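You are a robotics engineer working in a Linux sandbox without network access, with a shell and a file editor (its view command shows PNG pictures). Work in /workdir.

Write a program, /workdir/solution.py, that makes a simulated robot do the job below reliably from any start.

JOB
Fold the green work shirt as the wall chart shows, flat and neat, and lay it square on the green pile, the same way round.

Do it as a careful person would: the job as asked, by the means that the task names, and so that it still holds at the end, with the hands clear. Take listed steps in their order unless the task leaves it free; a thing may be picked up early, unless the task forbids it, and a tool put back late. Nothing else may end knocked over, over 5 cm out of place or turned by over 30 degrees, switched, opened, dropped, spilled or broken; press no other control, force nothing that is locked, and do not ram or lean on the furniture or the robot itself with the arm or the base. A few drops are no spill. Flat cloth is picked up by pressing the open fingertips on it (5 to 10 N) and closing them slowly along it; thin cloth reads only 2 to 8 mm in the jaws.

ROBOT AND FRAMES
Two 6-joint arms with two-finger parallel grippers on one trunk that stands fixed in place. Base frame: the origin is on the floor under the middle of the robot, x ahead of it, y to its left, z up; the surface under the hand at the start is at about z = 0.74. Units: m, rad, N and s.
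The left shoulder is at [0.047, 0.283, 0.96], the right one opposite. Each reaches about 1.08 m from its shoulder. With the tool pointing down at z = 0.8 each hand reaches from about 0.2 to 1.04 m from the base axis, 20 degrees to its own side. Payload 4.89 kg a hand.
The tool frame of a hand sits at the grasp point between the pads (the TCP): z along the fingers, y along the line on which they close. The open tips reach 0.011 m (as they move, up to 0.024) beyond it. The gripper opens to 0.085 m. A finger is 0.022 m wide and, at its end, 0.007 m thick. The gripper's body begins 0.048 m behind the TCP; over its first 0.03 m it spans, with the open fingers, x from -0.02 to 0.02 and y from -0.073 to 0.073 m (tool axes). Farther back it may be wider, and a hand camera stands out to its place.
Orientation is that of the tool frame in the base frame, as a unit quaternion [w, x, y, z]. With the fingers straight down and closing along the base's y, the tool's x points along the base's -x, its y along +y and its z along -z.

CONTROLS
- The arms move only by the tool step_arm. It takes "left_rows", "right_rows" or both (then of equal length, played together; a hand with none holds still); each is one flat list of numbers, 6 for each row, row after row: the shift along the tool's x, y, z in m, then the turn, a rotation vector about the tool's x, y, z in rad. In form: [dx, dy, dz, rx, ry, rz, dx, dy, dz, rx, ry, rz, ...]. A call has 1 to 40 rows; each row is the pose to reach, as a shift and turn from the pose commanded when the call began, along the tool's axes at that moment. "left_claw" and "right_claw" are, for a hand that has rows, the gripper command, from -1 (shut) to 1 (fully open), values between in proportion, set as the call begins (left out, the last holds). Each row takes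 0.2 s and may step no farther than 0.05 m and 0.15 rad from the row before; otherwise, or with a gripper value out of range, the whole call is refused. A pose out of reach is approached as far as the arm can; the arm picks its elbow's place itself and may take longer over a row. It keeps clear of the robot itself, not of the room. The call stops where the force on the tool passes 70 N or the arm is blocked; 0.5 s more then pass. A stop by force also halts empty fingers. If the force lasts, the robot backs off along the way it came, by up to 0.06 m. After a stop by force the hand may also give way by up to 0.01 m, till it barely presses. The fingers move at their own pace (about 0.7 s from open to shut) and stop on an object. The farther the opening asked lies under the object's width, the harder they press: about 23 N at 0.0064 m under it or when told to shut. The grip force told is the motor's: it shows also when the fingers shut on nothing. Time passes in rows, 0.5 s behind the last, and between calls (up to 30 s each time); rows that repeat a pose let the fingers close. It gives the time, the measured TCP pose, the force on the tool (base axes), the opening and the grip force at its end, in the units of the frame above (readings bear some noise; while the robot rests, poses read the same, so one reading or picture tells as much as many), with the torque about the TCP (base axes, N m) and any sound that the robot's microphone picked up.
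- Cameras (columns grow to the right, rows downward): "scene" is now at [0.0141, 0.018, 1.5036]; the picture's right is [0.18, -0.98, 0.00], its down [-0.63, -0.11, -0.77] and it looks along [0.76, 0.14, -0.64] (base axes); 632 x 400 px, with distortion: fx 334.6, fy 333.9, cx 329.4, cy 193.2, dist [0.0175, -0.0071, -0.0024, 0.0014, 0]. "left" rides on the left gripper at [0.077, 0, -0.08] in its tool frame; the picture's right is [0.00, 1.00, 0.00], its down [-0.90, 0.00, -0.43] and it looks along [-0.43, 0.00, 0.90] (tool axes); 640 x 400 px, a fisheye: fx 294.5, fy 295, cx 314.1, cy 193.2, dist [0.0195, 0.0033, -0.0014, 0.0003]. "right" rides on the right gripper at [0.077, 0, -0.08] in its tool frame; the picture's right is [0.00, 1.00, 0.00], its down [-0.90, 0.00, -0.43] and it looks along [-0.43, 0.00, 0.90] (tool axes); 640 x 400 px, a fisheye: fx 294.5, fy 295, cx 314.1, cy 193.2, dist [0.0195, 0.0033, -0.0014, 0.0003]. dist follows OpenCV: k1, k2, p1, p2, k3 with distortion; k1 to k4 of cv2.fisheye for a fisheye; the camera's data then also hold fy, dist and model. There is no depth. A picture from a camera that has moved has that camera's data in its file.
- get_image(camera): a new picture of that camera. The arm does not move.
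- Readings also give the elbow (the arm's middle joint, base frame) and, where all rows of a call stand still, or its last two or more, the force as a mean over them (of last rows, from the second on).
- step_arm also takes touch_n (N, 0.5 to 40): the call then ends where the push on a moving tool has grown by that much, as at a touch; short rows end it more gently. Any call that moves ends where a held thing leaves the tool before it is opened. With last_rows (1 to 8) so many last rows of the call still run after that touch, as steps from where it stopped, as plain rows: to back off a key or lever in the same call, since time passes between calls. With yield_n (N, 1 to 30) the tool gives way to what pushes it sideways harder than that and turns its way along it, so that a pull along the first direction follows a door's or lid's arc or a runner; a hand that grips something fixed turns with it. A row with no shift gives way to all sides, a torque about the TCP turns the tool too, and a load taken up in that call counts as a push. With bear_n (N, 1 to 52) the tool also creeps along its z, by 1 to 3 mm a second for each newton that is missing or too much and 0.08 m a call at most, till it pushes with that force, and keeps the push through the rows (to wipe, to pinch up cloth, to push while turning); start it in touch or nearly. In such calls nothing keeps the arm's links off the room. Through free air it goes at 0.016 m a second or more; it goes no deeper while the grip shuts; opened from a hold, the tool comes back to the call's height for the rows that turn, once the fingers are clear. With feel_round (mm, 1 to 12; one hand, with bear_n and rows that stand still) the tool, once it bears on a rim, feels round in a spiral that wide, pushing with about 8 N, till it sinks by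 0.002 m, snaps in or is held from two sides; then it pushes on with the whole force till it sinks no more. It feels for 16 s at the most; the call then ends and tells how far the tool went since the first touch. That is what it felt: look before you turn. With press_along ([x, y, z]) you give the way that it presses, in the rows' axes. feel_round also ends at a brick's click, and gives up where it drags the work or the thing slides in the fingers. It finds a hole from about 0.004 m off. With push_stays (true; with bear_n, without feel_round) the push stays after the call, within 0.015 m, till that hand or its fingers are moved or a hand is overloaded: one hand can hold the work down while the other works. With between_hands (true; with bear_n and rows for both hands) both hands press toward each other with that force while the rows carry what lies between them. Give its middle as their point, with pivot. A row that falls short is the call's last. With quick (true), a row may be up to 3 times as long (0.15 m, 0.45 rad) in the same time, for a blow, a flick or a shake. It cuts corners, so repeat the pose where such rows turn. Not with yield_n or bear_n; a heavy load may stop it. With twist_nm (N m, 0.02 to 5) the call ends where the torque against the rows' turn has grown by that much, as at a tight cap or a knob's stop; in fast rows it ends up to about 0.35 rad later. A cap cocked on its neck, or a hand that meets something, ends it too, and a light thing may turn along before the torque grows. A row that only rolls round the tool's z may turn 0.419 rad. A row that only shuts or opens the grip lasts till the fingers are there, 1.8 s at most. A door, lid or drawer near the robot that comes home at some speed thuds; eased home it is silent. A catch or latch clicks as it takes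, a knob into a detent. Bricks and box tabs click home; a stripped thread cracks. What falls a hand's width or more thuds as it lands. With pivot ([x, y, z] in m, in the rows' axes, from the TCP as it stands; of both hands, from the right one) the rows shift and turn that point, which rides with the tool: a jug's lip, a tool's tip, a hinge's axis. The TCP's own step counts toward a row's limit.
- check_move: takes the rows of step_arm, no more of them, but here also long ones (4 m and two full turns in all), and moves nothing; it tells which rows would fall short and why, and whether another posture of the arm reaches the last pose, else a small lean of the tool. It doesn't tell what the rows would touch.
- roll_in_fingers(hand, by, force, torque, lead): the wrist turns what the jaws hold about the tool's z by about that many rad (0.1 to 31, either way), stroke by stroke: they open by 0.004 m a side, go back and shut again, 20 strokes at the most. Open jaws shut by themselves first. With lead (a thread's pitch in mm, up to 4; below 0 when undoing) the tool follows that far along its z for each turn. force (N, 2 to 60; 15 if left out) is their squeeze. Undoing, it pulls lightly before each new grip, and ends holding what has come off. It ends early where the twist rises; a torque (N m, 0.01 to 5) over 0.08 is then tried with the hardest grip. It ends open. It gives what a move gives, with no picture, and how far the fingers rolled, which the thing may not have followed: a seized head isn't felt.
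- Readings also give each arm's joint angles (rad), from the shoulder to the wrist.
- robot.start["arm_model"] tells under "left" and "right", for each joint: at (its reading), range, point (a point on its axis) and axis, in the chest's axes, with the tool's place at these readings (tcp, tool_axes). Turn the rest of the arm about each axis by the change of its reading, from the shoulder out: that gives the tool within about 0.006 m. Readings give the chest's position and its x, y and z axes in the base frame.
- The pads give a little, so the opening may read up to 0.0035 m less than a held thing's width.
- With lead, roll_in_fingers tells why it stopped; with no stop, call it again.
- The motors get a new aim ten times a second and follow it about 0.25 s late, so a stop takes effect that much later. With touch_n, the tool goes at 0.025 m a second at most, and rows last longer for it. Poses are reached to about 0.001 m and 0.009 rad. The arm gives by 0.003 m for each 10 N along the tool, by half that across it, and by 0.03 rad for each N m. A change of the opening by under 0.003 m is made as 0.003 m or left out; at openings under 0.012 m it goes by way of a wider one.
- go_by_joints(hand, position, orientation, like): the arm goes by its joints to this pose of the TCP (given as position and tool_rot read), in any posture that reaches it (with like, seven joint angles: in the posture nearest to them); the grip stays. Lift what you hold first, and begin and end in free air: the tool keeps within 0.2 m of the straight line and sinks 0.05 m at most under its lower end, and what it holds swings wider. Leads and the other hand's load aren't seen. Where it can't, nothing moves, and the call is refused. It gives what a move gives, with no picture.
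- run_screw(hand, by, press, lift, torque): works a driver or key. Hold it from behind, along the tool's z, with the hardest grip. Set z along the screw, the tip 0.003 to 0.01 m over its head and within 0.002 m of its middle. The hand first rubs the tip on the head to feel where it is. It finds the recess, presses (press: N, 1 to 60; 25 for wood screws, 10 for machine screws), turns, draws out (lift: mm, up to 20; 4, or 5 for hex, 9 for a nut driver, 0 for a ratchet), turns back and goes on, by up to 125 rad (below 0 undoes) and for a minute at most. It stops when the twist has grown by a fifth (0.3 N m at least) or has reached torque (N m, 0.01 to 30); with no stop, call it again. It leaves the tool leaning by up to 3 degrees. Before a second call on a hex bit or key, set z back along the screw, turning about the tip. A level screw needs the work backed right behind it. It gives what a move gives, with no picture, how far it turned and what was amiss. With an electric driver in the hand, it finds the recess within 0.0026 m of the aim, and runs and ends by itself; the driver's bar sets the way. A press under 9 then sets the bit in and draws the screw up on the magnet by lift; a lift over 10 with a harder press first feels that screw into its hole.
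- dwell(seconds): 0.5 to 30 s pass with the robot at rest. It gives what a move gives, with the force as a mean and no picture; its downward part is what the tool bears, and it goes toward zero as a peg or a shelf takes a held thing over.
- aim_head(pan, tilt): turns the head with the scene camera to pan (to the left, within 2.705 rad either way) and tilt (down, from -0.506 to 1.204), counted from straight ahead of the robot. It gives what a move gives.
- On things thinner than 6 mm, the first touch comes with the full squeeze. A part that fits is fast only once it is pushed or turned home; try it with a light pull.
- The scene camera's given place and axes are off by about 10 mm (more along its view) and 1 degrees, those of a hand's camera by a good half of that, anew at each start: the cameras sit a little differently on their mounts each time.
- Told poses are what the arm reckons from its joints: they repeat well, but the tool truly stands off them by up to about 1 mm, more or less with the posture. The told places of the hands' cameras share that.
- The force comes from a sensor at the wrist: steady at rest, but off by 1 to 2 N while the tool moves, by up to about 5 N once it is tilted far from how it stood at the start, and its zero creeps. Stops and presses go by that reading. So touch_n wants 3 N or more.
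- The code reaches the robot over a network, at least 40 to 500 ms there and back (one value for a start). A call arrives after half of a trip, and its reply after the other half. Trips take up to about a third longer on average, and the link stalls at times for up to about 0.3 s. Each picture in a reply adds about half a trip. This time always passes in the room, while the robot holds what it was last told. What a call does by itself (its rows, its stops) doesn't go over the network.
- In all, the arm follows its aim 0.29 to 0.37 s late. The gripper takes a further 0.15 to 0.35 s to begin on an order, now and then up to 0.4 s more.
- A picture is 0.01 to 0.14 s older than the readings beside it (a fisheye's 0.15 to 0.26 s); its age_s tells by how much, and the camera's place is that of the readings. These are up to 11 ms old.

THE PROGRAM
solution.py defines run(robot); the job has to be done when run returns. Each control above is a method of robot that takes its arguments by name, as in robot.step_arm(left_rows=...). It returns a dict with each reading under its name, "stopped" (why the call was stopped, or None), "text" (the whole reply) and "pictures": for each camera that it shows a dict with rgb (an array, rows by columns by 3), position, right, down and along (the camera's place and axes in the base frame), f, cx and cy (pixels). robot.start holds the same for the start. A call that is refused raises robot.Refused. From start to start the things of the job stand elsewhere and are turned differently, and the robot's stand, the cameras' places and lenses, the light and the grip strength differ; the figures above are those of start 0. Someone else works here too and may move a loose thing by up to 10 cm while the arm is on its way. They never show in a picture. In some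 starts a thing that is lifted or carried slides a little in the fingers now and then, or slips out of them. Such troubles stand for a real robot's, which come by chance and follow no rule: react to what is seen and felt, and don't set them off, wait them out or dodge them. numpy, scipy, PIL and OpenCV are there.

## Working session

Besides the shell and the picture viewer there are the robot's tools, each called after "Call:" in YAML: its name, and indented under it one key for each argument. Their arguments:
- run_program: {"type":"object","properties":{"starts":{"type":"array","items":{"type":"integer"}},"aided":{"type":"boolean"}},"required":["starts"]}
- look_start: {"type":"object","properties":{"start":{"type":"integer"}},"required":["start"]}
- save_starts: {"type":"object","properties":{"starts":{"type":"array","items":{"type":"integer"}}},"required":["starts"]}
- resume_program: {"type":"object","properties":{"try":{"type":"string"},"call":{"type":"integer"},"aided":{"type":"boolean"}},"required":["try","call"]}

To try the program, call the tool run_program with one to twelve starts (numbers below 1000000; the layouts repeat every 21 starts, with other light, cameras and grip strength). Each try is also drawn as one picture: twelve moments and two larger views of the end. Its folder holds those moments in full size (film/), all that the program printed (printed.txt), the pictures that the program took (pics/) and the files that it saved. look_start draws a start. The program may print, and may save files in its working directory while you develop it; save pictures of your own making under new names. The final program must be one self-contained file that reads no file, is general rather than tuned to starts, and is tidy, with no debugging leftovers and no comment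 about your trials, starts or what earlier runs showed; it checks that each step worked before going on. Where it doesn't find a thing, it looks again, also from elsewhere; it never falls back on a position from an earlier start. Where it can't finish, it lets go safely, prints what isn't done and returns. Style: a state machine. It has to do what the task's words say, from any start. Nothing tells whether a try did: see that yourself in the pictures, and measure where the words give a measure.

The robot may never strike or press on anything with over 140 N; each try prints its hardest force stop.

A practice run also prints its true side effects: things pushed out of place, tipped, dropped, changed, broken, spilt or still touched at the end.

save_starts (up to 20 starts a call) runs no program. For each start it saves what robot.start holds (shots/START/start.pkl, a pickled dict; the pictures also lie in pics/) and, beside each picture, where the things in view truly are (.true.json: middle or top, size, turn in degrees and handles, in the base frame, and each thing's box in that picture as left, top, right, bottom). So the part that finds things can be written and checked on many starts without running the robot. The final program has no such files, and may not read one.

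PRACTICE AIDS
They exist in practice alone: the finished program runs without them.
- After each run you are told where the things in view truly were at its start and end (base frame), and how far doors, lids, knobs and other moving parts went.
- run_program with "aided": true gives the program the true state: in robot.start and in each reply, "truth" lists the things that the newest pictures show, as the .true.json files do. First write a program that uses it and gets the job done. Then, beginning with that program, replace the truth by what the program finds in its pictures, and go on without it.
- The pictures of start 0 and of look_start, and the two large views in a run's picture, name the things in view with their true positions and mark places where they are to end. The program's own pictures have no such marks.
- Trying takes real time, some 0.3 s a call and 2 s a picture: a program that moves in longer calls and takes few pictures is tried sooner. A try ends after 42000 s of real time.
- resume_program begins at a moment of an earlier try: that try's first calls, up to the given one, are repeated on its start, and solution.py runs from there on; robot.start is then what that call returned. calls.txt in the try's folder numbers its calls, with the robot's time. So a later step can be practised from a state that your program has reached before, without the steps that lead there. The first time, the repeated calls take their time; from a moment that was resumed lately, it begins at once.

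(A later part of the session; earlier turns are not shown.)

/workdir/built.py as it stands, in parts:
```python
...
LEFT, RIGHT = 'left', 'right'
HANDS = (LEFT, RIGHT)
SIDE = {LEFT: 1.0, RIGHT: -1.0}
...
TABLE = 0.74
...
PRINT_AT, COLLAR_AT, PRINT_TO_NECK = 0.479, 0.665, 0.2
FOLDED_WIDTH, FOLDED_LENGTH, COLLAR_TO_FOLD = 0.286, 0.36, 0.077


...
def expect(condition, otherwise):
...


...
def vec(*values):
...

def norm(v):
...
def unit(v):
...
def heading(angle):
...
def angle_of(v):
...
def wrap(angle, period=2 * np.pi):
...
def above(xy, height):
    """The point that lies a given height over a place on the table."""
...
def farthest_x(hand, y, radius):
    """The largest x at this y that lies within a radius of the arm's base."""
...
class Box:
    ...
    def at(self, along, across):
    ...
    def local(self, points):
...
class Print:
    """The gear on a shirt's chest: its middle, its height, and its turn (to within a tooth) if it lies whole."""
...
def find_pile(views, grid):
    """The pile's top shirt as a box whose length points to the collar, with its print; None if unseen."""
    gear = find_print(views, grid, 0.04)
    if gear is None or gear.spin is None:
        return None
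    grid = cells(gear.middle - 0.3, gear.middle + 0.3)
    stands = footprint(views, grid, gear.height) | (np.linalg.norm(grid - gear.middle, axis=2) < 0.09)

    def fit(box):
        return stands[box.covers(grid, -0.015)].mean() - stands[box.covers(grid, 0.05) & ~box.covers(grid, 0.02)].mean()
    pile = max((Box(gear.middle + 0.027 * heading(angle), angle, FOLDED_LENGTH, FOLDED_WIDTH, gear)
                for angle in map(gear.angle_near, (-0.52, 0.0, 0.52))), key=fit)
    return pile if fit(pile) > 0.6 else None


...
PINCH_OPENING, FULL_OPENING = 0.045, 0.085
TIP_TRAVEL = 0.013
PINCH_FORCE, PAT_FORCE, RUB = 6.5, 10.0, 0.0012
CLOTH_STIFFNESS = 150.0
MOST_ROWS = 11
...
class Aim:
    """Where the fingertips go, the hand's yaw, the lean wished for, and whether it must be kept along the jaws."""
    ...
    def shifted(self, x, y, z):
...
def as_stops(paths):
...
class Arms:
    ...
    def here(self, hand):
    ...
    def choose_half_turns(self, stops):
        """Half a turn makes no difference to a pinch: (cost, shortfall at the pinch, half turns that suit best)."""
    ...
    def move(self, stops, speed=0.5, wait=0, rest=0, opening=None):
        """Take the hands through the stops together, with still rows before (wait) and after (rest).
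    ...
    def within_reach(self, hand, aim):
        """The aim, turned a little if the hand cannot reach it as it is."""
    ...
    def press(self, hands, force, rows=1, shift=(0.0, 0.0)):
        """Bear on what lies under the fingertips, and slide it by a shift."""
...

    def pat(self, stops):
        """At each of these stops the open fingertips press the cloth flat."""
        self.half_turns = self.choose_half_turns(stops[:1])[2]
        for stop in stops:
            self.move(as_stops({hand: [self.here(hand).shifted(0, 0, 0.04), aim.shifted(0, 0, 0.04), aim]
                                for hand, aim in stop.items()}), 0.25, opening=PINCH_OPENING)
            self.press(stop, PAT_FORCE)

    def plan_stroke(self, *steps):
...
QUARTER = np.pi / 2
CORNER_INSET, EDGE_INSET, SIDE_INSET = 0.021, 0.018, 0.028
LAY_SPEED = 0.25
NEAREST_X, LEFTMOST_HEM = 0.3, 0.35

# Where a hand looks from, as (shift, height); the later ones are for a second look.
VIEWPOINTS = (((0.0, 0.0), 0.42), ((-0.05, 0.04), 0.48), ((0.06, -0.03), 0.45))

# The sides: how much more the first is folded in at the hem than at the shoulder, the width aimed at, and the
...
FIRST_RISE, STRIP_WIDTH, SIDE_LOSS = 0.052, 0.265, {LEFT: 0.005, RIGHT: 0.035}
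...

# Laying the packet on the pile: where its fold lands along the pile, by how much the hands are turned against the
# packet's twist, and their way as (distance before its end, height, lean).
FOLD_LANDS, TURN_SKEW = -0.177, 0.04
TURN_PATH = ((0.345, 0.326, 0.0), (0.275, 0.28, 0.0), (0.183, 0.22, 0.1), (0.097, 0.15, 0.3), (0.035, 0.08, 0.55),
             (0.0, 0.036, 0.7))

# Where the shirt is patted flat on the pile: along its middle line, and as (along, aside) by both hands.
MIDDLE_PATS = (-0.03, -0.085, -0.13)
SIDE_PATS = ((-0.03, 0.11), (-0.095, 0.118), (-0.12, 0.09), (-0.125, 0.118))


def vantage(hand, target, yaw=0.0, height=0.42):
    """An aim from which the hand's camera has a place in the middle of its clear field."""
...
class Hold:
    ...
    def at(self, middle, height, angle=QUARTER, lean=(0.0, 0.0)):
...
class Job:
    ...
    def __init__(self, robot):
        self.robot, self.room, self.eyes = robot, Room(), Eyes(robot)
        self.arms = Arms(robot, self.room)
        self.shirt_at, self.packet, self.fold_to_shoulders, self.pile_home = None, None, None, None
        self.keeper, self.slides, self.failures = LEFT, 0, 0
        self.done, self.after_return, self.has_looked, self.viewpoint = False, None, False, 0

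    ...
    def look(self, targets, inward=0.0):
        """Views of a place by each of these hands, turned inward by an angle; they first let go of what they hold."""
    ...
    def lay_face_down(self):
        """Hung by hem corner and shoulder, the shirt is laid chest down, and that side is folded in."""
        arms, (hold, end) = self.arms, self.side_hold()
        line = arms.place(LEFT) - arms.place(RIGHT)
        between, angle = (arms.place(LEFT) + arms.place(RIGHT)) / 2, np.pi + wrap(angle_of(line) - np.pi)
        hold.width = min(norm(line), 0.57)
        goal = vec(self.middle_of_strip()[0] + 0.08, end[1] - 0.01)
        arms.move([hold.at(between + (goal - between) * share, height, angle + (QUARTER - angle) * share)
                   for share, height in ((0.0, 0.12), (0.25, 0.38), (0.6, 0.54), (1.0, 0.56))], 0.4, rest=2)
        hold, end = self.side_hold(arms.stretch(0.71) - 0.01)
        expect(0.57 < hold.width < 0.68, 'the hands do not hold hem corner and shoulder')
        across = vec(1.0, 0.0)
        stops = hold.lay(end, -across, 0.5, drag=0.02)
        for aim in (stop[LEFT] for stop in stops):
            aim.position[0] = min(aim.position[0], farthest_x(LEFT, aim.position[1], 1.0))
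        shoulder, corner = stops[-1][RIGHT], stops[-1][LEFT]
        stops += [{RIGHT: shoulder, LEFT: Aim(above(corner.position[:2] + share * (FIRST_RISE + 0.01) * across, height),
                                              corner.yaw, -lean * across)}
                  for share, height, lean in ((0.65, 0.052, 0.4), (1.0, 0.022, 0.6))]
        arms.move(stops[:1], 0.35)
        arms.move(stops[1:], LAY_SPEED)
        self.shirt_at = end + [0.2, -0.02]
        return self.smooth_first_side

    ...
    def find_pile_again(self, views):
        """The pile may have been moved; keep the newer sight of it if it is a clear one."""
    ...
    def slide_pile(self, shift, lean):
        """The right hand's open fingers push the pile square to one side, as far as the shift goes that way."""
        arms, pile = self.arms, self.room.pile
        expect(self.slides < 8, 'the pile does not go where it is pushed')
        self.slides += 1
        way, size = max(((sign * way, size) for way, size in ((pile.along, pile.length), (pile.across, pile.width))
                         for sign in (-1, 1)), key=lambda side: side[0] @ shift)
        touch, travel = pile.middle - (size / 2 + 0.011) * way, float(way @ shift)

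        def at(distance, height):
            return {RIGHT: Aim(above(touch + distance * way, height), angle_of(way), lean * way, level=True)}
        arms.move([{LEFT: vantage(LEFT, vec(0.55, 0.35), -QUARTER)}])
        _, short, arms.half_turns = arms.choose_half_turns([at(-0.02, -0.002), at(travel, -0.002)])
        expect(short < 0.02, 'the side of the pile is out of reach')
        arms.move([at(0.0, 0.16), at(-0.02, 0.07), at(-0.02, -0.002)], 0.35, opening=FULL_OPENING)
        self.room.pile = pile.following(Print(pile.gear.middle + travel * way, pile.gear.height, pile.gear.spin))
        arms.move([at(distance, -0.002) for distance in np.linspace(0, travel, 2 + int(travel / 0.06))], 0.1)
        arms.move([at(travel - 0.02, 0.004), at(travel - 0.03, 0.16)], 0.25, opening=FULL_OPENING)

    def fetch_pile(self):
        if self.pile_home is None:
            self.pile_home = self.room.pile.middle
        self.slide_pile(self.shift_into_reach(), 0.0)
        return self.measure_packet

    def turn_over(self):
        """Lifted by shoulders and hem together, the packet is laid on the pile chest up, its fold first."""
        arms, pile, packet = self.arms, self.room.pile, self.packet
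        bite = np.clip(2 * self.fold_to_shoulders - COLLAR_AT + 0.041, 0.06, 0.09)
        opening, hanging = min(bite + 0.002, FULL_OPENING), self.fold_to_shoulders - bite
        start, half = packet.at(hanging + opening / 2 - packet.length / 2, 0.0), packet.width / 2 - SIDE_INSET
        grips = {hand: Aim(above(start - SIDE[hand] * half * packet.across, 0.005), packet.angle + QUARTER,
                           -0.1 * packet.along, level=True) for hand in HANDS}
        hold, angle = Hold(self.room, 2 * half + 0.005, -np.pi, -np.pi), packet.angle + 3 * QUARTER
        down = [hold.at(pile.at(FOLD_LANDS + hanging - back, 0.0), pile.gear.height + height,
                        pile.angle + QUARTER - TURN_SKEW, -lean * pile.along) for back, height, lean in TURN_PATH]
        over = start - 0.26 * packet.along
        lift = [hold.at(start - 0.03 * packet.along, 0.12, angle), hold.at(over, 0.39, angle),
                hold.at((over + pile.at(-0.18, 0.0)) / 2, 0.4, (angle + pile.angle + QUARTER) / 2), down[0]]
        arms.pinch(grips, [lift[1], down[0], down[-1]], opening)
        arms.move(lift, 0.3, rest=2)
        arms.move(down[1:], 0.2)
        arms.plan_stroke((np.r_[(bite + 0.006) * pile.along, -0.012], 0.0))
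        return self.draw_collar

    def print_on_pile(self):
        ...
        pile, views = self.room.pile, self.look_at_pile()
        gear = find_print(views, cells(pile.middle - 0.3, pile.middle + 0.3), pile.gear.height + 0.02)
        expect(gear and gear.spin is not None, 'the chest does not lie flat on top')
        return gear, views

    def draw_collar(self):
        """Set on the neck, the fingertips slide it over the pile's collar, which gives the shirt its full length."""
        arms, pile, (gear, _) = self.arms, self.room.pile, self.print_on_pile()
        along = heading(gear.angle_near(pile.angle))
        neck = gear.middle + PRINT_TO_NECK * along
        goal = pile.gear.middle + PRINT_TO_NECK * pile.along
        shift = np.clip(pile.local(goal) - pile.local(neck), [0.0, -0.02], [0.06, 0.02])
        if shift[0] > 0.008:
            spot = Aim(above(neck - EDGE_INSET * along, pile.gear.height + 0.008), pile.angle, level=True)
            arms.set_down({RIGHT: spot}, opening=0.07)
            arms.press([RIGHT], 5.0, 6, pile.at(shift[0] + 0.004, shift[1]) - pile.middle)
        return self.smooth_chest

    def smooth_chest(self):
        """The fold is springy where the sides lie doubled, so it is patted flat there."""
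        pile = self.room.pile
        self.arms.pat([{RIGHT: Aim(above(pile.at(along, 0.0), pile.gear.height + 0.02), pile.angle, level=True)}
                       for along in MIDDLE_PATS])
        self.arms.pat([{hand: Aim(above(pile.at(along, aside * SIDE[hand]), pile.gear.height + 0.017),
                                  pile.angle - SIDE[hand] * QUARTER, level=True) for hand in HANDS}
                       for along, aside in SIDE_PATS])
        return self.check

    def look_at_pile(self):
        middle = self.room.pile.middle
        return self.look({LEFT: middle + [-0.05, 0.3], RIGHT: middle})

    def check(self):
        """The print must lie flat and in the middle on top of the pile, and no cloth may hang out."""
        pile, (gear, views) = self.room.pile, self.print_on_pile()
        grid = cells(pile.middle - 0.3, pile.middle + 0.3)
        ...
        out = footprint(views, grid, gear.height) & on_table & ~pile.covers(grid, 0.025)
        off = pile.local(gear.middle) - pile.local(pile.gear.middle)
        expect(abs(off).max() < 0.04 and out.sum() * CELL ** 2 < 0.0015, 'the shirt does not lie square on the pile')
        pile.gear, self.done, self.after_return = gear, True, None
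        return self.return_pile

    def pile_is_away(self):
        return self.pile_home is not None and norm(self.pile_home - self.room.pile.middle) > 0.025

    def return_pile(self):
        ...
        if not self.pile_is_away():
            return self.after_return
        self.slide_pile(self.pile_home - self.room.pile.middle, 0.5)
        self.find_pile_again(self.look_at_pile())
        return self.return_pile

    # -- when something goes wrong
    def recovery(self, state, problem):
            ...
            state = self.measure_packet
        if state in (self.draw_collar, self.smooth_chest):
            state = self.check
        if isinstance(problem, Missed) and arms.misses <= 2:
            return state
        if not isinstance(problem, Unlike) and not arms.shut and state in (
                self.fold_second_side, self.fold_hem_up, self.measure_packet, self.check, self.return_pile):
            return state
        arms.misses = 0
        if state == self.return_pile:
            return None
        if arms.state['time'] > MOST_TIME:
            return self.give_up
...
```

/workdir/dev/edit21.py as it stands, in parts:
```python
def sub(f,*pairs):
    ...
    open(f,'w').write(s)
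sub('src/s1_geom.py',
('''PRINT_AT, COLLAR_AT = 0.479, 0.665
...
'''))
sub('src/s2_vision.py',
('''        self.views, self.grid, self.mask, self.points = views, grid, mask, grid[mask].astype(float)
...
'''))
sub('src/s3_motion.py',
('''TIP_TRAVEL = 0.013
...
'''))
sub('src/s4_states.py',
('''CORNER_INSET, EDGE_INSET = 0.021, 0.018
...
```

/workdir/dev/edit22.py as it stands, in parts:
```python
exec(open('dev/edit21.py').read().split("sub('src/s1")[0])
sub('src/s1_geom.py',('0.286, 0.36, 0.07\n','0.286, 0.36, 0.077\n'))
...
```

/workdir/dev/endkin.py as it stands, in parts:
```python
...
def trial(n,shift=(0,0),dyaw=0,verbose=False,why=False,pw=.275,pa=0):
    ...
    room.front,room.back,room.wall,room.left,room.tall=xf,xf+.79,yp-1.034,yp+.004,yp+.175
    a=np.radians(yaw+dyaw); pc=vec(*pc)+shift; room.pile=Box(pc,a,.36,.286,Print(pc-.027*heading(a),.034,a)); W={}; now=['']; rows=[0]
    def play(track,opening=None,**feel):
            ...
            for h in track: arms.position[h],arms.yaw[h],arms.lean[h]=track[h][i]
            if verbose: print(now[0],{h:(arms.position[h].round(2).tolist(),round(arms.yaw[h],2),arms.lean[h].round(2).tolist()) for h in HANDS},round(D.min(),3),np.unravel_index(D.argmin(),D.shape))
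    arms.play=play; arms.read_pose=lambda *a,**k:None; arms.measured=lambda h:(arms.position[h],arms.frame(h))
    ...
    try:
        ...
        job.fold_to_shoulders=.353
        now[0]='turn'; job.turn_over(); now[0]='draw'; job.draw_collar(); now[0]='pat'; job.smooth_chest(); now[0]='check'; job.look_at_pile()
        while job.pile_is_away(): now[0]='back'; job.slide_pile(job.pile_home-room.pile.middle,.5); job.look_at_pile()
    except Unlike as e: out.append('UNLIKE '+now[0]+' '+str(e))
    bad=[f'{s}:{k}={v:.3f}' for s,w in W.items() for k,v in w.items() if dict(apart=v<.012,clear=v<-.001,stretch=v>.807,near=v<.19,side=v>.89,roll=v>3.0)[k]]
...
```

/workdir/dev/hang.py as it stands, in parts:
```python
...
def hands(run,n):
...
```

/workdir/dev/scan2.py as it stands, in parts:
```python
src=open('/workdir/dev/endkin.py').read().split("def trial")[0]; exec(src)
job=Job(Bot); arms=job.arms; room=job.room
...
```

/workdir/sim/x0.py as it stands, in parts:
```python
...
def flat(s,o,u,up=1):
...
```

```bash
cd /workdir; cat > dev/edit23.py <<'EOF'
exec(open('dev/edit21.py').read().split("sub('src/s1")[0])
sub('src/s1_geom.py',
('''FOLDED_WIDTH, FOLDED_LENGTH, COLLAR_TO_FOLD = 0.286, 0.36, 0.077
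''','''FOLDED_WIDTH, FOLDED_LENGTH, COLLAR_TO_FOLD, PRINT_OFF_MIDDLE = 0.286, 0.36, 0.077, -0.027
'''))
sub('src/s2_vision.py',
('gear.middle + 0.027 * heading(angle)','gear.middle - PRINT_OFF_MIDDLE * heading(angle)'))
sub('src/s3_motion.py',
('PINCH_FORCE, PAT_FORCE, RUB = 6.5, 10.0, 0.0012\n','PINCH_FORCE, RUB = 6.5, 0.0012\nPAT_FORCE, PAT_RISE = 10.0, 0.06\n'),
('''    def pat(self, stops):
        """At each of these stops the open fingertips press the cloth flat."""
        self.half_turns = self.choose_half_turns(stops[:1])[2]
        for stop in stops:
            self.move(as_stops({hand: [self.here(hand).shifted(0, 0, 0.04), aim.shifted(0, 0, 0.04), aim]
                                for hand, aim in stop.items()}), 0.25, opening=PINCH_OPENING)
            self.press(stop, PAT_FORCE)
''','''    def lift(self, hand, rise):
        """Take an open hand straight up."""
        self.move([{hand: self.here(hand).shifted(0, 0, rise)}], 0.2)

    def pat(self, hand, spots):
        """At each of these aims the open fingertips press the cloth flat."""
        spots = [self.within_reach(hand, aim) for aim in spots]
        self.half_turns = self.choose_half_turns([{hand: aim} for aim in spots])[2]
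        way = [spots[0].shifted(0, 0, 2 * PAT_RISE)]
        for aim in spots:
            over = aim.shifted(0, 0, PAT_RISE)
            self.move(as_stops({hand: [*way, over, over, aim]}), 0.3, opening=PINCH_OPENING)
            self.press([hand], PAT_FORCE)
            way = [over, over]
        self.lift(hand, 2 * PAT_RISE)
'''))
sub('src/s4_states.py',
('''# Laying the packet on the pile: where its fold lands along the pile, by how much the hands are turned against the
# packet's twist, and their way as (distance before its end, height, lean).
FOLD_LANDS, TURN_SKEW = -0.177, 0.04
''','''# Laying the packet on the pile: where its fold lands along the pile, by how much the hands are shifted and turned
# against the packet's twist, and their way as (distance before its end, height, lean).
FOLD_LANDS, TURN_SHIFT, TURN_SKEW = -0.175, -0.006, 0.04
'''),
('''# Where the shirt is patted flat on the pile: along its middle line, and as (along, aside) by both hands.
MIDDLE_PATS = (-0.03, -0.085, -0.13)
SIDE_PATS = ((-0.03, 0.11), (-0.095, 0.118), (-0.12, 0.09), (-0.125, 0.118))
''','''# Where each side of the shirt is patted flat, as (along, aside) from the pile's middle.
PATS = ((-0.03, 0.11), (-0.095, 0.118), (-0.12, 0.09), (0.035, 0.09), (0.09, 0.1))
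'''),
('''        self.shirt_at, self.packet, self.fold_to_shoulders, self.pile_home = None, None, None, None
''','''        self.shirt_at, self.packet, self.fold_to_shoulders = None, None, None
        self.pile_home, self.pile_top = None, None
'''),
('''        for aim in (stop[LEFT] for stop in stops):
            aim.position[0] = min(aim.position[0], farthest_x(LEFT, aim.position[1], 1.0))
        shoulder, corner = stops[-1][RIGHT], stops[-1][LEFT]
        stops += [{RIGHT: shoulder, LEFT: Aim(above(corner.position[:2] + share * (FIRST_RISE + 0.01) * across, height),
                                              corner.yaw, -lean * across)}
                  for share, height, lean in ((0.65, 0.052, 0.4), (1.0, 0.022, 0.6))]
''','''        first, shoulder, corner = stops[0][LEFT], stops[-1][RIGHT], stops[-1][LEFT]
        carry = FIRST_RISE + 0.01 + max(first.position[0] - farthest_x(LEFT, first.position[1], 1.0), 0.0)
        for aim in (stop[LEFT] for stop in stops):
            aim.position[0] = min(aim.position[0], farthest_x(LEFT, aim.position[1], 1.0))
        stops += [{RIGHT: shoulder,
                   LEFT: Aim(above(corner.position[:2] + share * carry * across, height), corner.yaw, -lean * across)}
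                  for share, height, lean in ((0.65, 0.03 + 0.35 * carry, 0.4), (1.0, 0.022, 0.6))]
'''),
('''        arms, pile = self.arms, self.room.pile
        expect(self.slides < 8, 'the pile does not go where it is pushed')
        self.slides += 1
        way, size = max(((sign * way, size) for way, size in ((pile.along, pile.length), (pile.across, pile.width))
''','''        arms, pile, home = self.arms, self.room.pile, self.pile_home
        expect(self.slides < 8, 'the pile does not go where it is pushed')
        self.slides += 1
        way, size = max(((sign * way, size) for way, size in ((home.along, home.length), (home.across, home.width))
'''),
('''        def at(distance, height):
            return {RIGHT: Aim(above(touch + distance * way, height), angle_of(way), lean * way, level=True)}
        arms.move([{LEFT: vantage(LEFT, vec(0.55, 0.35), -QUARTER)}])
        _, short, arms.half_turns = arms.choose_half_turns([at(-0.02, -0.002), at(travel, -0.002)])
        expect(short < 0.02, 'the side of the pile is out of reach')
        arms.move([at(0.0, 0.16), at(-0.02, 0.07), at(-0.02, -0.002)], 0.35, opening=FULL_OPENING)
''','''        def at(distance, height=PUSH_HEIGHT):
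            return {RIGHT: Aim(above(touch + distance * way, height), angle_of(way), lean * way, level=True)}
        arms.move([self.aside(LEFT)])
        _, short, arms.half_turns = arms.choose_half_turns([at(-0.02), at(travel)])
        expect(short < 0.02, 'the side of the pile is out of reach')
        arms.move([at(0.0, 0.16), at(-0.02, 0.07), at(-0.02)], 0.35, opening=FULL_OPENING)
'''),
('arms.move([at(distance, -0.002) for distance','arms.move([at(distance) for distance'),
('''NEAREST_X, LEFTMOST_HEM = 0.3, 0.35
''','''NEAREST_X, LEFTMOST_HEM = 0.3, 0.35

# The aim's height for pushing the pile. Aims are those of shut fingers, and open ones are shorter.
PUSH_HEIGHT = 0.008 - TIP_TRAVEL
'''),
('''        if self.pile_home is None:
            self.pile_home = self.room.pile.middle
''','''        self.pile_home = self.pile_home or self.room.pile
'''),
('''        down = [hold.at(pile.at(FOLD_LANDS + hanging - back, 0.0), pile.gear.height + height,
''','''        self.pile_top = pile.gear.height
        down = [hold.at(pile.at(FOLD_LANDS + hanging - back, TURN_SHIFT), self.pile_top + height,
'''),
('pile.middle + 0.3), pile.gear.height + 0.02)','pile.middle + 0.3), self.pile_top + 0.02)'),
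('''            spot = Aim(above(neck - EDGE_INSET * along, pile.gear.height + 0.008), pile.angle, level=True)
''','''            spot = Aim(above(neck - EDGE_INSET * along, self.pile_top + 0.008), pile.angle, level=True)
'''),
('''pile.at(shift[0] + 0.004, shift[1]) - pile.middle)
        return self.smooth_chest

    def smooth_chest(self):
        """The fold is springy where the sides lie doubled, so it is patted flat there."""
        pile = self.room.pile
        self.arms.pat([{RIGHT: Aim(above(pile.at(along, 0.0), pile.gear.height + 0.02), pile.angle, level=True)}
                       for along in MIDDLE_PATS])
        self.arms.pat([{hand: Aim(above(pile.at(along, aside * SIDE[hand]), pile.gear.height + 0.017),
                                  pile.angle - SIDE[hand] * QUARTER, level=True) for hand in HANDS}
                       for along, aside in SIDE_PATS])
        return self.check

    def look_at_pile(self):
        middle = self.room.pile.middle
        return self.look({LEFT: middle + [-0.05, 0.3], RIGHT: middle})

    def check(self):
        """The print must lie flat and in the middle on top of the pile, and no cloth may hang out."""
''','''pile.at(shift[0] + 0.004, shift[1]) - pile.middle)
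            arms.lift(RIGHT, 0.12)
        return self.check

    def look_at_pile(self):
        middle = self.room.pile.middle
        return self.look({LEFT: middle + [-0.05, 0.3], RIGHT: middle})

    def square_print(self):
        """The shirt's print. It must lie flat and in its place on top of the pile, and no cloth may hang out."""
'''),
('''        off = pile.local(gear.middle) - pile.local(pile.gear.middle)
''','''        off = pile.local(gear.middle) - [PRINT_OFF_MIDDLE, 0.0]
'''),
('''        pile.gear, self.done, self.after_return = gear, True, None
        return self.return_pile

    def pile_is_away(self):
        return self.pile_home is not None and norm(self.pile_home - self.room.pile.middle) > 0.025
''','''        return gear

    def check(self):
        """From here on the shirt is the top of the pile."""
        self.room.pile.gear = self.square_print()
        self.done, self.after_return = True, self.smooth_chest
        return self.return_pile

    def pile_is_away(self):
        return self.pile_home is not None and norm(self.pile_home.middle - self.room.pile.middle) > 0.018
'''),
('''        self.slide_pile(self.pile_home - self.room.pile.middle, 0.5)
        self.find_pile_again(self.look_at_pile())
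        return self.return_pile
''','''        self.slide_pile(self.pile_home.middle - self.room.pile.middle, 0.25)
        self.find_pile_again(self.look_at_pile())
        return self.return_pile

    def smooth_chest(self):
        """The shirt is springy where its sides lie doubled, so it is patted flat there."""
        pile = self.room.pile
        self.arms.move([self.aside(LEFT)])
        self.arms.pat(RIGHT, [Aim(above(pile.at(along, side * aside), self.pile_top + 0.012), pile.angle + QUARTER,
                                  level=True) for side in (1, -1) for along, aside in PATS])
        return self.look_over

    def look_over(self):
        self.done = False
        self.square_print()
        self.done = True
'''),
('''        if state in (self.draw_collar, self.smooth_chest):
            state = self.check
''','''        if state == self.draw_collar:
            state = self.check
        if state == self.smooth_chest:
            return self.look_over
'''),
('''                self.fold_second_side, self.fold_hem_up, self.measure_packet, self.check, self.return_pile):
''','''                self.fold_second_side, self.fold_hem_up, self.measure_packet, self.check, self.return_pile,
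                self.look_over):
'''),
('''        if state == self.return_pile:
            return None
''','''        if state in (self.return_pile, self.look_over):
            return None
'''))
EOF
python dev/edit23.py && ./build.sh none && python -c "import ast;ast.parse(open('built.py').read())" && awk 'length>120' built.py
```

```text
(no output)
```

```bash
cd /workdir; python - <<'EOF'
exec(open('dev/edit21.py').read().split("sub('src/s1")[0])
sub('dev/endkin.py',
("""now[0]='draw'; job.draw_collar(); now[0]='pat'; job.smooth_chest(); now[0]='check'; job.look_at_pile()
        while job.pile_is_away(): now[0]='back'; job.slide_pile(job.pile_home-room.pile.middle,.5); job.look_at_pile()
""","""now[0]='draw'; job.draw_collar(); now[0]='check'; job.look_at_pile(); room.pile.gear=Print(room.pile.gear.middle,.052,room.pile.gear.spin)
        while job.pile_is_away(): now[0]='back'; job.slide_pile(job.pile_home.middle-room.pile.middle,.25); job.look_at_pile()
        now[0]='pat'; job.smooth_chest(); now[0]='last'; job.look_at_pile()
        out.append('patlean%.2f'%LE.get('pat',0)); out.append('pushlean%s'%np.round(sorted(set(np.round(PL,2))),2))
"""),
("W={}; now=['']; rows=[0]","W={}; now=['']; rows=[0]; LE={}; PL=[]"),
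("""            if verbose:""","""            if feel and now[0]=='pat': LE['pat']=max(LE.get('pat',0),norm(arms.lean[RIGHT]))
            if now[0] in('back','fetch') and arms.height(RIGHT)<0: PL.append(norm(arms.lean[RIGHT]))
            if verbose and now[0] in verbose:"""))
EOF
cd dev; time python endkin.py "range(21)" 2>&1 | tail -30
```

```text
0 drag0.28 room0.05 fetch[0.02 0.22] gap0.05 patlean0.40 pushlean[0.   0.02 0.03 0.05 0.08 0.12 0.15 0.22 0.25 0.28 0.35 0.48 0.62 0.75] rows 328 turn apart 0.047 | hem:clear=-0.013 fetch:clear=-0.007
1 drag0.31 fetch[-0.2   0.27] fetch[-0.24  0.02] gap0.02 patlean0.10 pushlean[0.   0.02 0.03 0.05 0.1  0.15 0.2  0.25 0.3 ] rows 401 turn apart 0.025 |
2 drag0.31 fetch[-0.05  0.22] gap0.04 patlean0.00 pushlean[0.   0.03 0.07 0.1  0.2  0.25] rows 308 turn apart 0.025 | turn:clear=-0.014
3 drag0.20 room0.05 fetch[0.02 0.12] gap0.05 patlean0.15 pushlean[0.   0.02 0.03 0.05 0.12 0.18 0.25 0.3 ] rows 324 turn apart 0.049 |
4 drag0.14 gap0.05 patlean0.30 pushlean[] rows 219 turn apart 0.038 | hem:stretch=0.807
5 drag0.11 gap0.03 patlean0.15 pushlean[] rows 219 turn apart 0.030 |
6 drag0.21 room0.10 fetch[-0.02  0.24] fetch[-0.06  0.01] gap0.03 patlean0.25 pushlean[0.   0.02 0.03 0.05 0.08 0.1  0.12 0.15 0.2  0.22 0.23 0.25 0.28 0.35
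 0.4 ] rows 400 turn apart 0.049 |
7 drag0.10 gap0.03 patlean0.45 pushlean[] rows 219 turn apart 0.033 | hem:stretch=0.807
8 drag0.20 fetch[0.01 0.11] gap0.05 patlean0.25 pushlean[0.05 0.08 0.12 0.15 0.22 0.25 0.28 0.35 0.4 ] rows 293 turn apart 0.043 |
9 drag0.31 fetch[-0.25  0.24] fetch[-0.23 -0.01] gap0.05 patlean0.35 pushlean[0.   0.02 0.03 0.05 0.1  0.15 0.2  0.25] rows 399 turn apart 0.026 | turn:clear=-0.002
10 drag0.15 gap0.05 patlean0.15 pushlean[] rows 220 turn apart 0.039 |
11 drag0.29 fetch[-0.17  0.14] fetch[-0.12 -0.02] gap0.05 patlean0.00 pushlean[0.   0.03 0.07 0.1  0.15 0.25] rows 366 turn apart 0.031 | turn:clear=-0.005
12 drag0.31 fetch[-0.06  0.23] fetch[-0.06  0.  ] gap0.03 patlean0.00 pushlean[0.   0.03 0.07 0.1  0.15 0.2  0.25] rows 371 turn apart 0.037 | back:near=0.188
13 drag0.11 gap0.10 patlean0.30 pushlean[] rows 222 turn apart 0.040 | turn:clear=-0.004
14 drag0.13 gap0.05 patlean0.10 pushlean[] rows 219 turn apart 0.026 | turn:clear=-0.004
15 drag0.20 room0.10 fetch[0.01 0.21] gap0.05 patlean0.25 pushlean[0.   0.02 0.03 0.05 0.1  0.15 0.2  0.25 0.27 0.33 0.4 ] rows 338 turn apart 0.051 |
16 drag0.19 fetch[-0.02  0.12] gap0.05 patlean0.30 pushlean[0.05 0.1  0.15 0.23 0.25 0.3  0.35 0.4  0.45] rows 292 turn apart 0.042 | fetch:clear=-0.004
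17 drag0.11 gap0.10 patlean0.25 pushlean[] rows 223 turn apart 0.036 | turn:clear=-0.002
18 drag0.18 gap0.05 patlean0.05 pushlean[] rows 217 turn apart 0.041 | hem:clear=-0.013
19 drag0.22 fetch[-0.03  0.16] gap0.02 patlean0.30 pushlean[0.   0.02 0.03 0.05 0.1  0.15 0.2  0.25 0.27 0.33 0.4  0.45] rows 298 turn apart 0.041 | fetch:clear=-0.001
20 drag0.18 fetch[-0.01  0.11] gap0.05 patlean0.20 pushlean[0.05 0.1  0.15 0.2  0.25 0.3  0.35 0.4 ] rows 297 turn apart 0.042 |
real	0m40.662s
user	0m40.572s
sys	0m0.115s
```

```bash
cd /workdir; python - <<'EOF'
exec(open('dev/edit21.py').read().split("sub('src/s1")[0])
sub('dev/endkin.py',
("""out.append('pushlean%s'%np.round(sorted(set(np.round(PL,2))),2))""","""out.append('\\n   '+'\\n   '.join(PS))"""),
("LE={}; PL=[]","""LE={}; PL=[]; PS=[]
    sp=job.slide_pile
    def slide(shift,lean):
        PL.clear(); sp(shift,lean); w=unit(PL[-1][0][:2]-PL[0][0][:2])
        PS.append('%s way %s from %s yaw %.2f lean %s tip %.4f'%(now[0],w.round(1),PL[0][0][:2].round(2),wrap(PL[0][2]-angle_of(w)),[round(float(PL[i][1]@w),2) for i in np.linspace(0,len(PL)-1,5).astype(int)],min(p[2]-TABLE+.012*np.cos(norm(l))-.011*np.sin(norm(l)) for p,l,_ in PL)))
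    job.slide_pile=slide"""),
("arms.height(RIGHT)<0: PL.append(norm(arms.lean[RIGHT]))","arms.height(RIGHT)<0: PL.append((arms.position[RIGHT],arms.lean[RIGHT],arms.yaw[RIGHT]))"))
EOF
cd dev; time python endkin.py "[0,1,2,3,6,8,9,11,12,15,16,19,20]" 2>&1 | tail -70
```

```text
0 drag0.28 room0.05 fetch[0.02 0.22] gap0.05 patlean0.40 
   fetch way [0.1 1. ] from [ 0.66 -0.6 ] yaw 0.00 lean [-0.75, -0.48, -0.22, -0.08, 0.0] tip -0.0037
   back way [-0.1 -1. ] from [ 0.71 -0.03] yaw -3.14 lean [0.25, 0.25, 0.25, 0.25, 0.25] tip 0.0039 rows 328 turn apart 0.047 | hem:clear=-0.013 fetch:clear=-0.007
1 drag0.31 fetch[-0.2   0.27] fetch[-0.24  0.02] gap0.02 patlean0.10 
   fetch way [0.1 1. ] from [ 0.74 -0.93] yaw -3.14 lean [-0.3, -0.05, -0.0, -0.0, -0.0] tip 0.0032
   fetch way [-1.   0.1] from [ 0.98 -0.52] yaw -3.14 lean [-0.15, -0.0, -0.0, -0.0, -0.0] tip 0.0052
   back way [-0.1 -1. ] from [ 0.54 -0.31] yaw -3.14 lean [0.25, 0.25, 0.25, 0.25, 0.25] tip 0.0039
   back way [ 1.  -0.1] from [ 0.3  -0.73] yaw 0.00 lean [0.15, 0.25, 0.25, 0.25, 0.25] tip 0.0039 rows 401 turn apart 0.025 |
2 drag0.31 fetch[-0.05  0.22] gap0.04 patlean0.00 
   fetch way [-0.2  1. ] from [ 0.6  -0.92] yaw -3.14 lean [-0.2, -0.03, -0.0, -0.0, -0.0] tip 0.0046
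   back way [ 0.2 -1. ] from [ 0.47 -0.36] yaw 0.00 lean [0.25, 0.25, 0.25, 0.25, 0.25] tip 0.0039 rows 308 turn apart 0.025 | turn:clear=-0.014
3 drag0.20 room0.05 fetch[0.02 0.12] gap0.05 patlean0.15 
   fetch way [0.2 1. ] from [ 0.55 -0.59] yaw -3.14 lean [-0.3, -0.25, -0.12, -0.03, -0.0] tip 0.0032
   back way [-0.2 -1. ] from [ 0.64 -0.13] yaw -3.14 lean [0.25, 0.25, 0.25, 0.25, 0.25] tip 0.0039 rows 324 turn apart 0.049 |
6 drag0.21 room0.10 fetch[-0.02  0.24] fetch[-0.06  0.01] gap0.03 patlean0.25 
   fetch way [0.2 1. ] from [ 0.63 -0.67] yaw -3.14 lean [-0.4, -0.22, -0.08, -0.02, -0.0] tip 0.0018
   fetch way [-1.   0.2] from [ 0.91 -0.31] yaw -3.14 lean [-0.0, -0.0, -0.0, -0.0, -0.0] tip 0.0070
   back way [-0.2 -1. ] from [ 0.67 -0.09] yaw -3.14 lean [0.25, 0.25, 0.25, 0.25, 0.25] tip 0.0039
   back way [ 1.  -0.2] from [ 0.39 -0.45] yaw 0.00 lean [0.05, 0.1, 0.15, 0.2, 0.25] tip 0.0039 rows 400 turn apart 0.049 |
8 drag0.20 fetch[0.01 0.11] gap0.05 patlean0.25 
   fetch way [0.1 1. ] from [ 0.54 -0.63] yaw 3.14 lean [-0.4, -0.35, -0.22, -0.12, -0.05] tip 0.0018
   back way [-0.1 -1. ] from [ 0.6  -0.17] yaw -3.14 lean [0.25, 0.25, 0.25, 0.25, 0.25] tip 0.0039 rows 293 turn apart 0.043 |
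9 drag0.31 fetch[-0.25  0.24] fetch[-0.23 -0.01] gap0.05 patlean0.35 
   fetch way [-0.1  1. ] from [ 0.78 -0.97] yaw -3.14 lean [-0.25, -0.05, -0.0, -0.0, -0.0] tip 0.0039
   fetch way [-1.  -0.1] from [ 0.97 -0.54] yaw -3.14 lean [-0.1, -0.02, -0.0, -0.0, -0.0] tip 0.0058
   back way [ 0.1 -1. ] from [ 0.52 -0.39] yaw 0.00 lean [0.25, 0.25, 0.25, 0.25, 0.25] tip 0.0039
   back way [1.  0.1] from [ 0.33 -0.82] yaw 0.00 lean [0.25, 0.25, 0.25, 0.25, 0.25] tip 0.0039 rows 399 turn apart 0.026 | turn:clear=-0.002
11 drag0.29 fetch[-0.17  0.14] fetch[-0.12 -0.02] gap0.05 patlean0.00 
   fetch way [-0.2  1. ] from [ 0.77 -0.77] yaw -3.14 lean [-0.15, -0.07, -0.0, -0.0, -0.0] tip 0.0052
   fetch way [-1.  -0.2] from [ 0.89 -0.38] yaw -3.14 lean [-0.0, -0.0, -0.0, -0.0, -0.0] tip 0.0070
   back way [ 0.2 -1. ] from [ 0.53 -0.29] yaw 0.00 lean [0.25, 0.25, 0.25, 0.25, 0.25] tip 0.0039
   back way [1.  0.2] from [ 0.41 -0.69] yaw 0.00 lean [0.25, 0.25, 0.25, 0.25, 0.25] tip 0.0039 rows 366 turn apart 0.031 | turn:clear=-0.005
12 drag0.31 fetch[-0.06  0.23] fetch[-0.06  0.  ] gap0.03 patlean0.00 
   fetch way [0. 1.] from [ 0.6 -0.8] yaw 3.14 lean [-0.15, -0.03, -0.0, -0.0, -0.0] tip 0.0052
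   fetch way [-1.  0.] from [ 0.83 -0.4 ] yaw 3.14 lean [-0.0, -0.0, -0.0, -0.0, -0.0] tip 0.0070
   back way [-0. -1.] from [ 0.56 -0.22] yaw -3.14 lean [0.25, 0.25, 0.25, 0.25, 0.25] tip 0.0039
   back way [ 1. -0.] from [ 0.34 -0.62] yaw -0.00 lean [0.1, 0.15, 0.2, 0.25, 0.25] tip 0.0039 rows 371 turn apart 0.037 | back:near=0.188
15 drag0.20 room0.10 fetch[0.01 0.21] gap0.05 patlean0.25 
   fetch way [0.1 1. ] from [ 0.65 -0.62] yaw -3.14 lean [-0.4, -0.27, -0.1, -0.02, -0.0] tip 0.0018
   back way [-0.1 -1. ] from [ 0.69 -0.06] yaw -3.14 lean [0.25, 0.25, 0.25, 0.25, 0.25] tip 0.0039 rows 338 turn apart 0.051 |
16 drag0.19 fetch[-0.02  0.12] gap0.05 patlean0.30 
   fetch way [-0.2  1. ] from [ 0.66 -0.7 ] yaw -3.14 lean [-0.45, -0.4, -0.3, -0.15, -0.05] tip 0.0010
   back way [ 0.2 -1. ] from [ 0.57 -0.24] yaw 0.00 lean [0.25, 0.25, 0.25, 0.25, 0.25] tip 0.0039 rows 292 turn apart 0.042 | fetch:clear=-0.004
19 drag0.22 fetch[-0.03  0.16] gap0.02 patlean0.30 
   fetch way [-0.2  1. ] from [ 0.72 -0.68] yaw -3.14 lean [-0.45, -0.33, -0.15, -0.05, -0.0] tip 0.0010
   back way [ 0.2 -1. ] from [ 0.62 -0.18] yaw 0.00 lean [0.25, 0.25, 0.25, 0.25, 0.25] tip 0.0039 rows 298 turn apart 0.041 | fetch:clear=-0.001
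20 drag0.18 fetch[-0.01  0.11] gap0.05 patlean0.20 
   fetch way [-0.1  1. ] from [ 0.62 -0.69] yaw -3.14 lean [-0.4, -0.35, -0.25, -0.15, -0.05] tip 0.0018
   back way [ 0.1 -1. ] from [ 0.56 -0.23] yaw 0.00 lean [0.25, 0.25, 0.25, 0.25, 0.25] tip 0.0039 rows 297 turn apart 0.042 |
real	0m31.318s
user	0m31.446s
sys	0m0.055s
```

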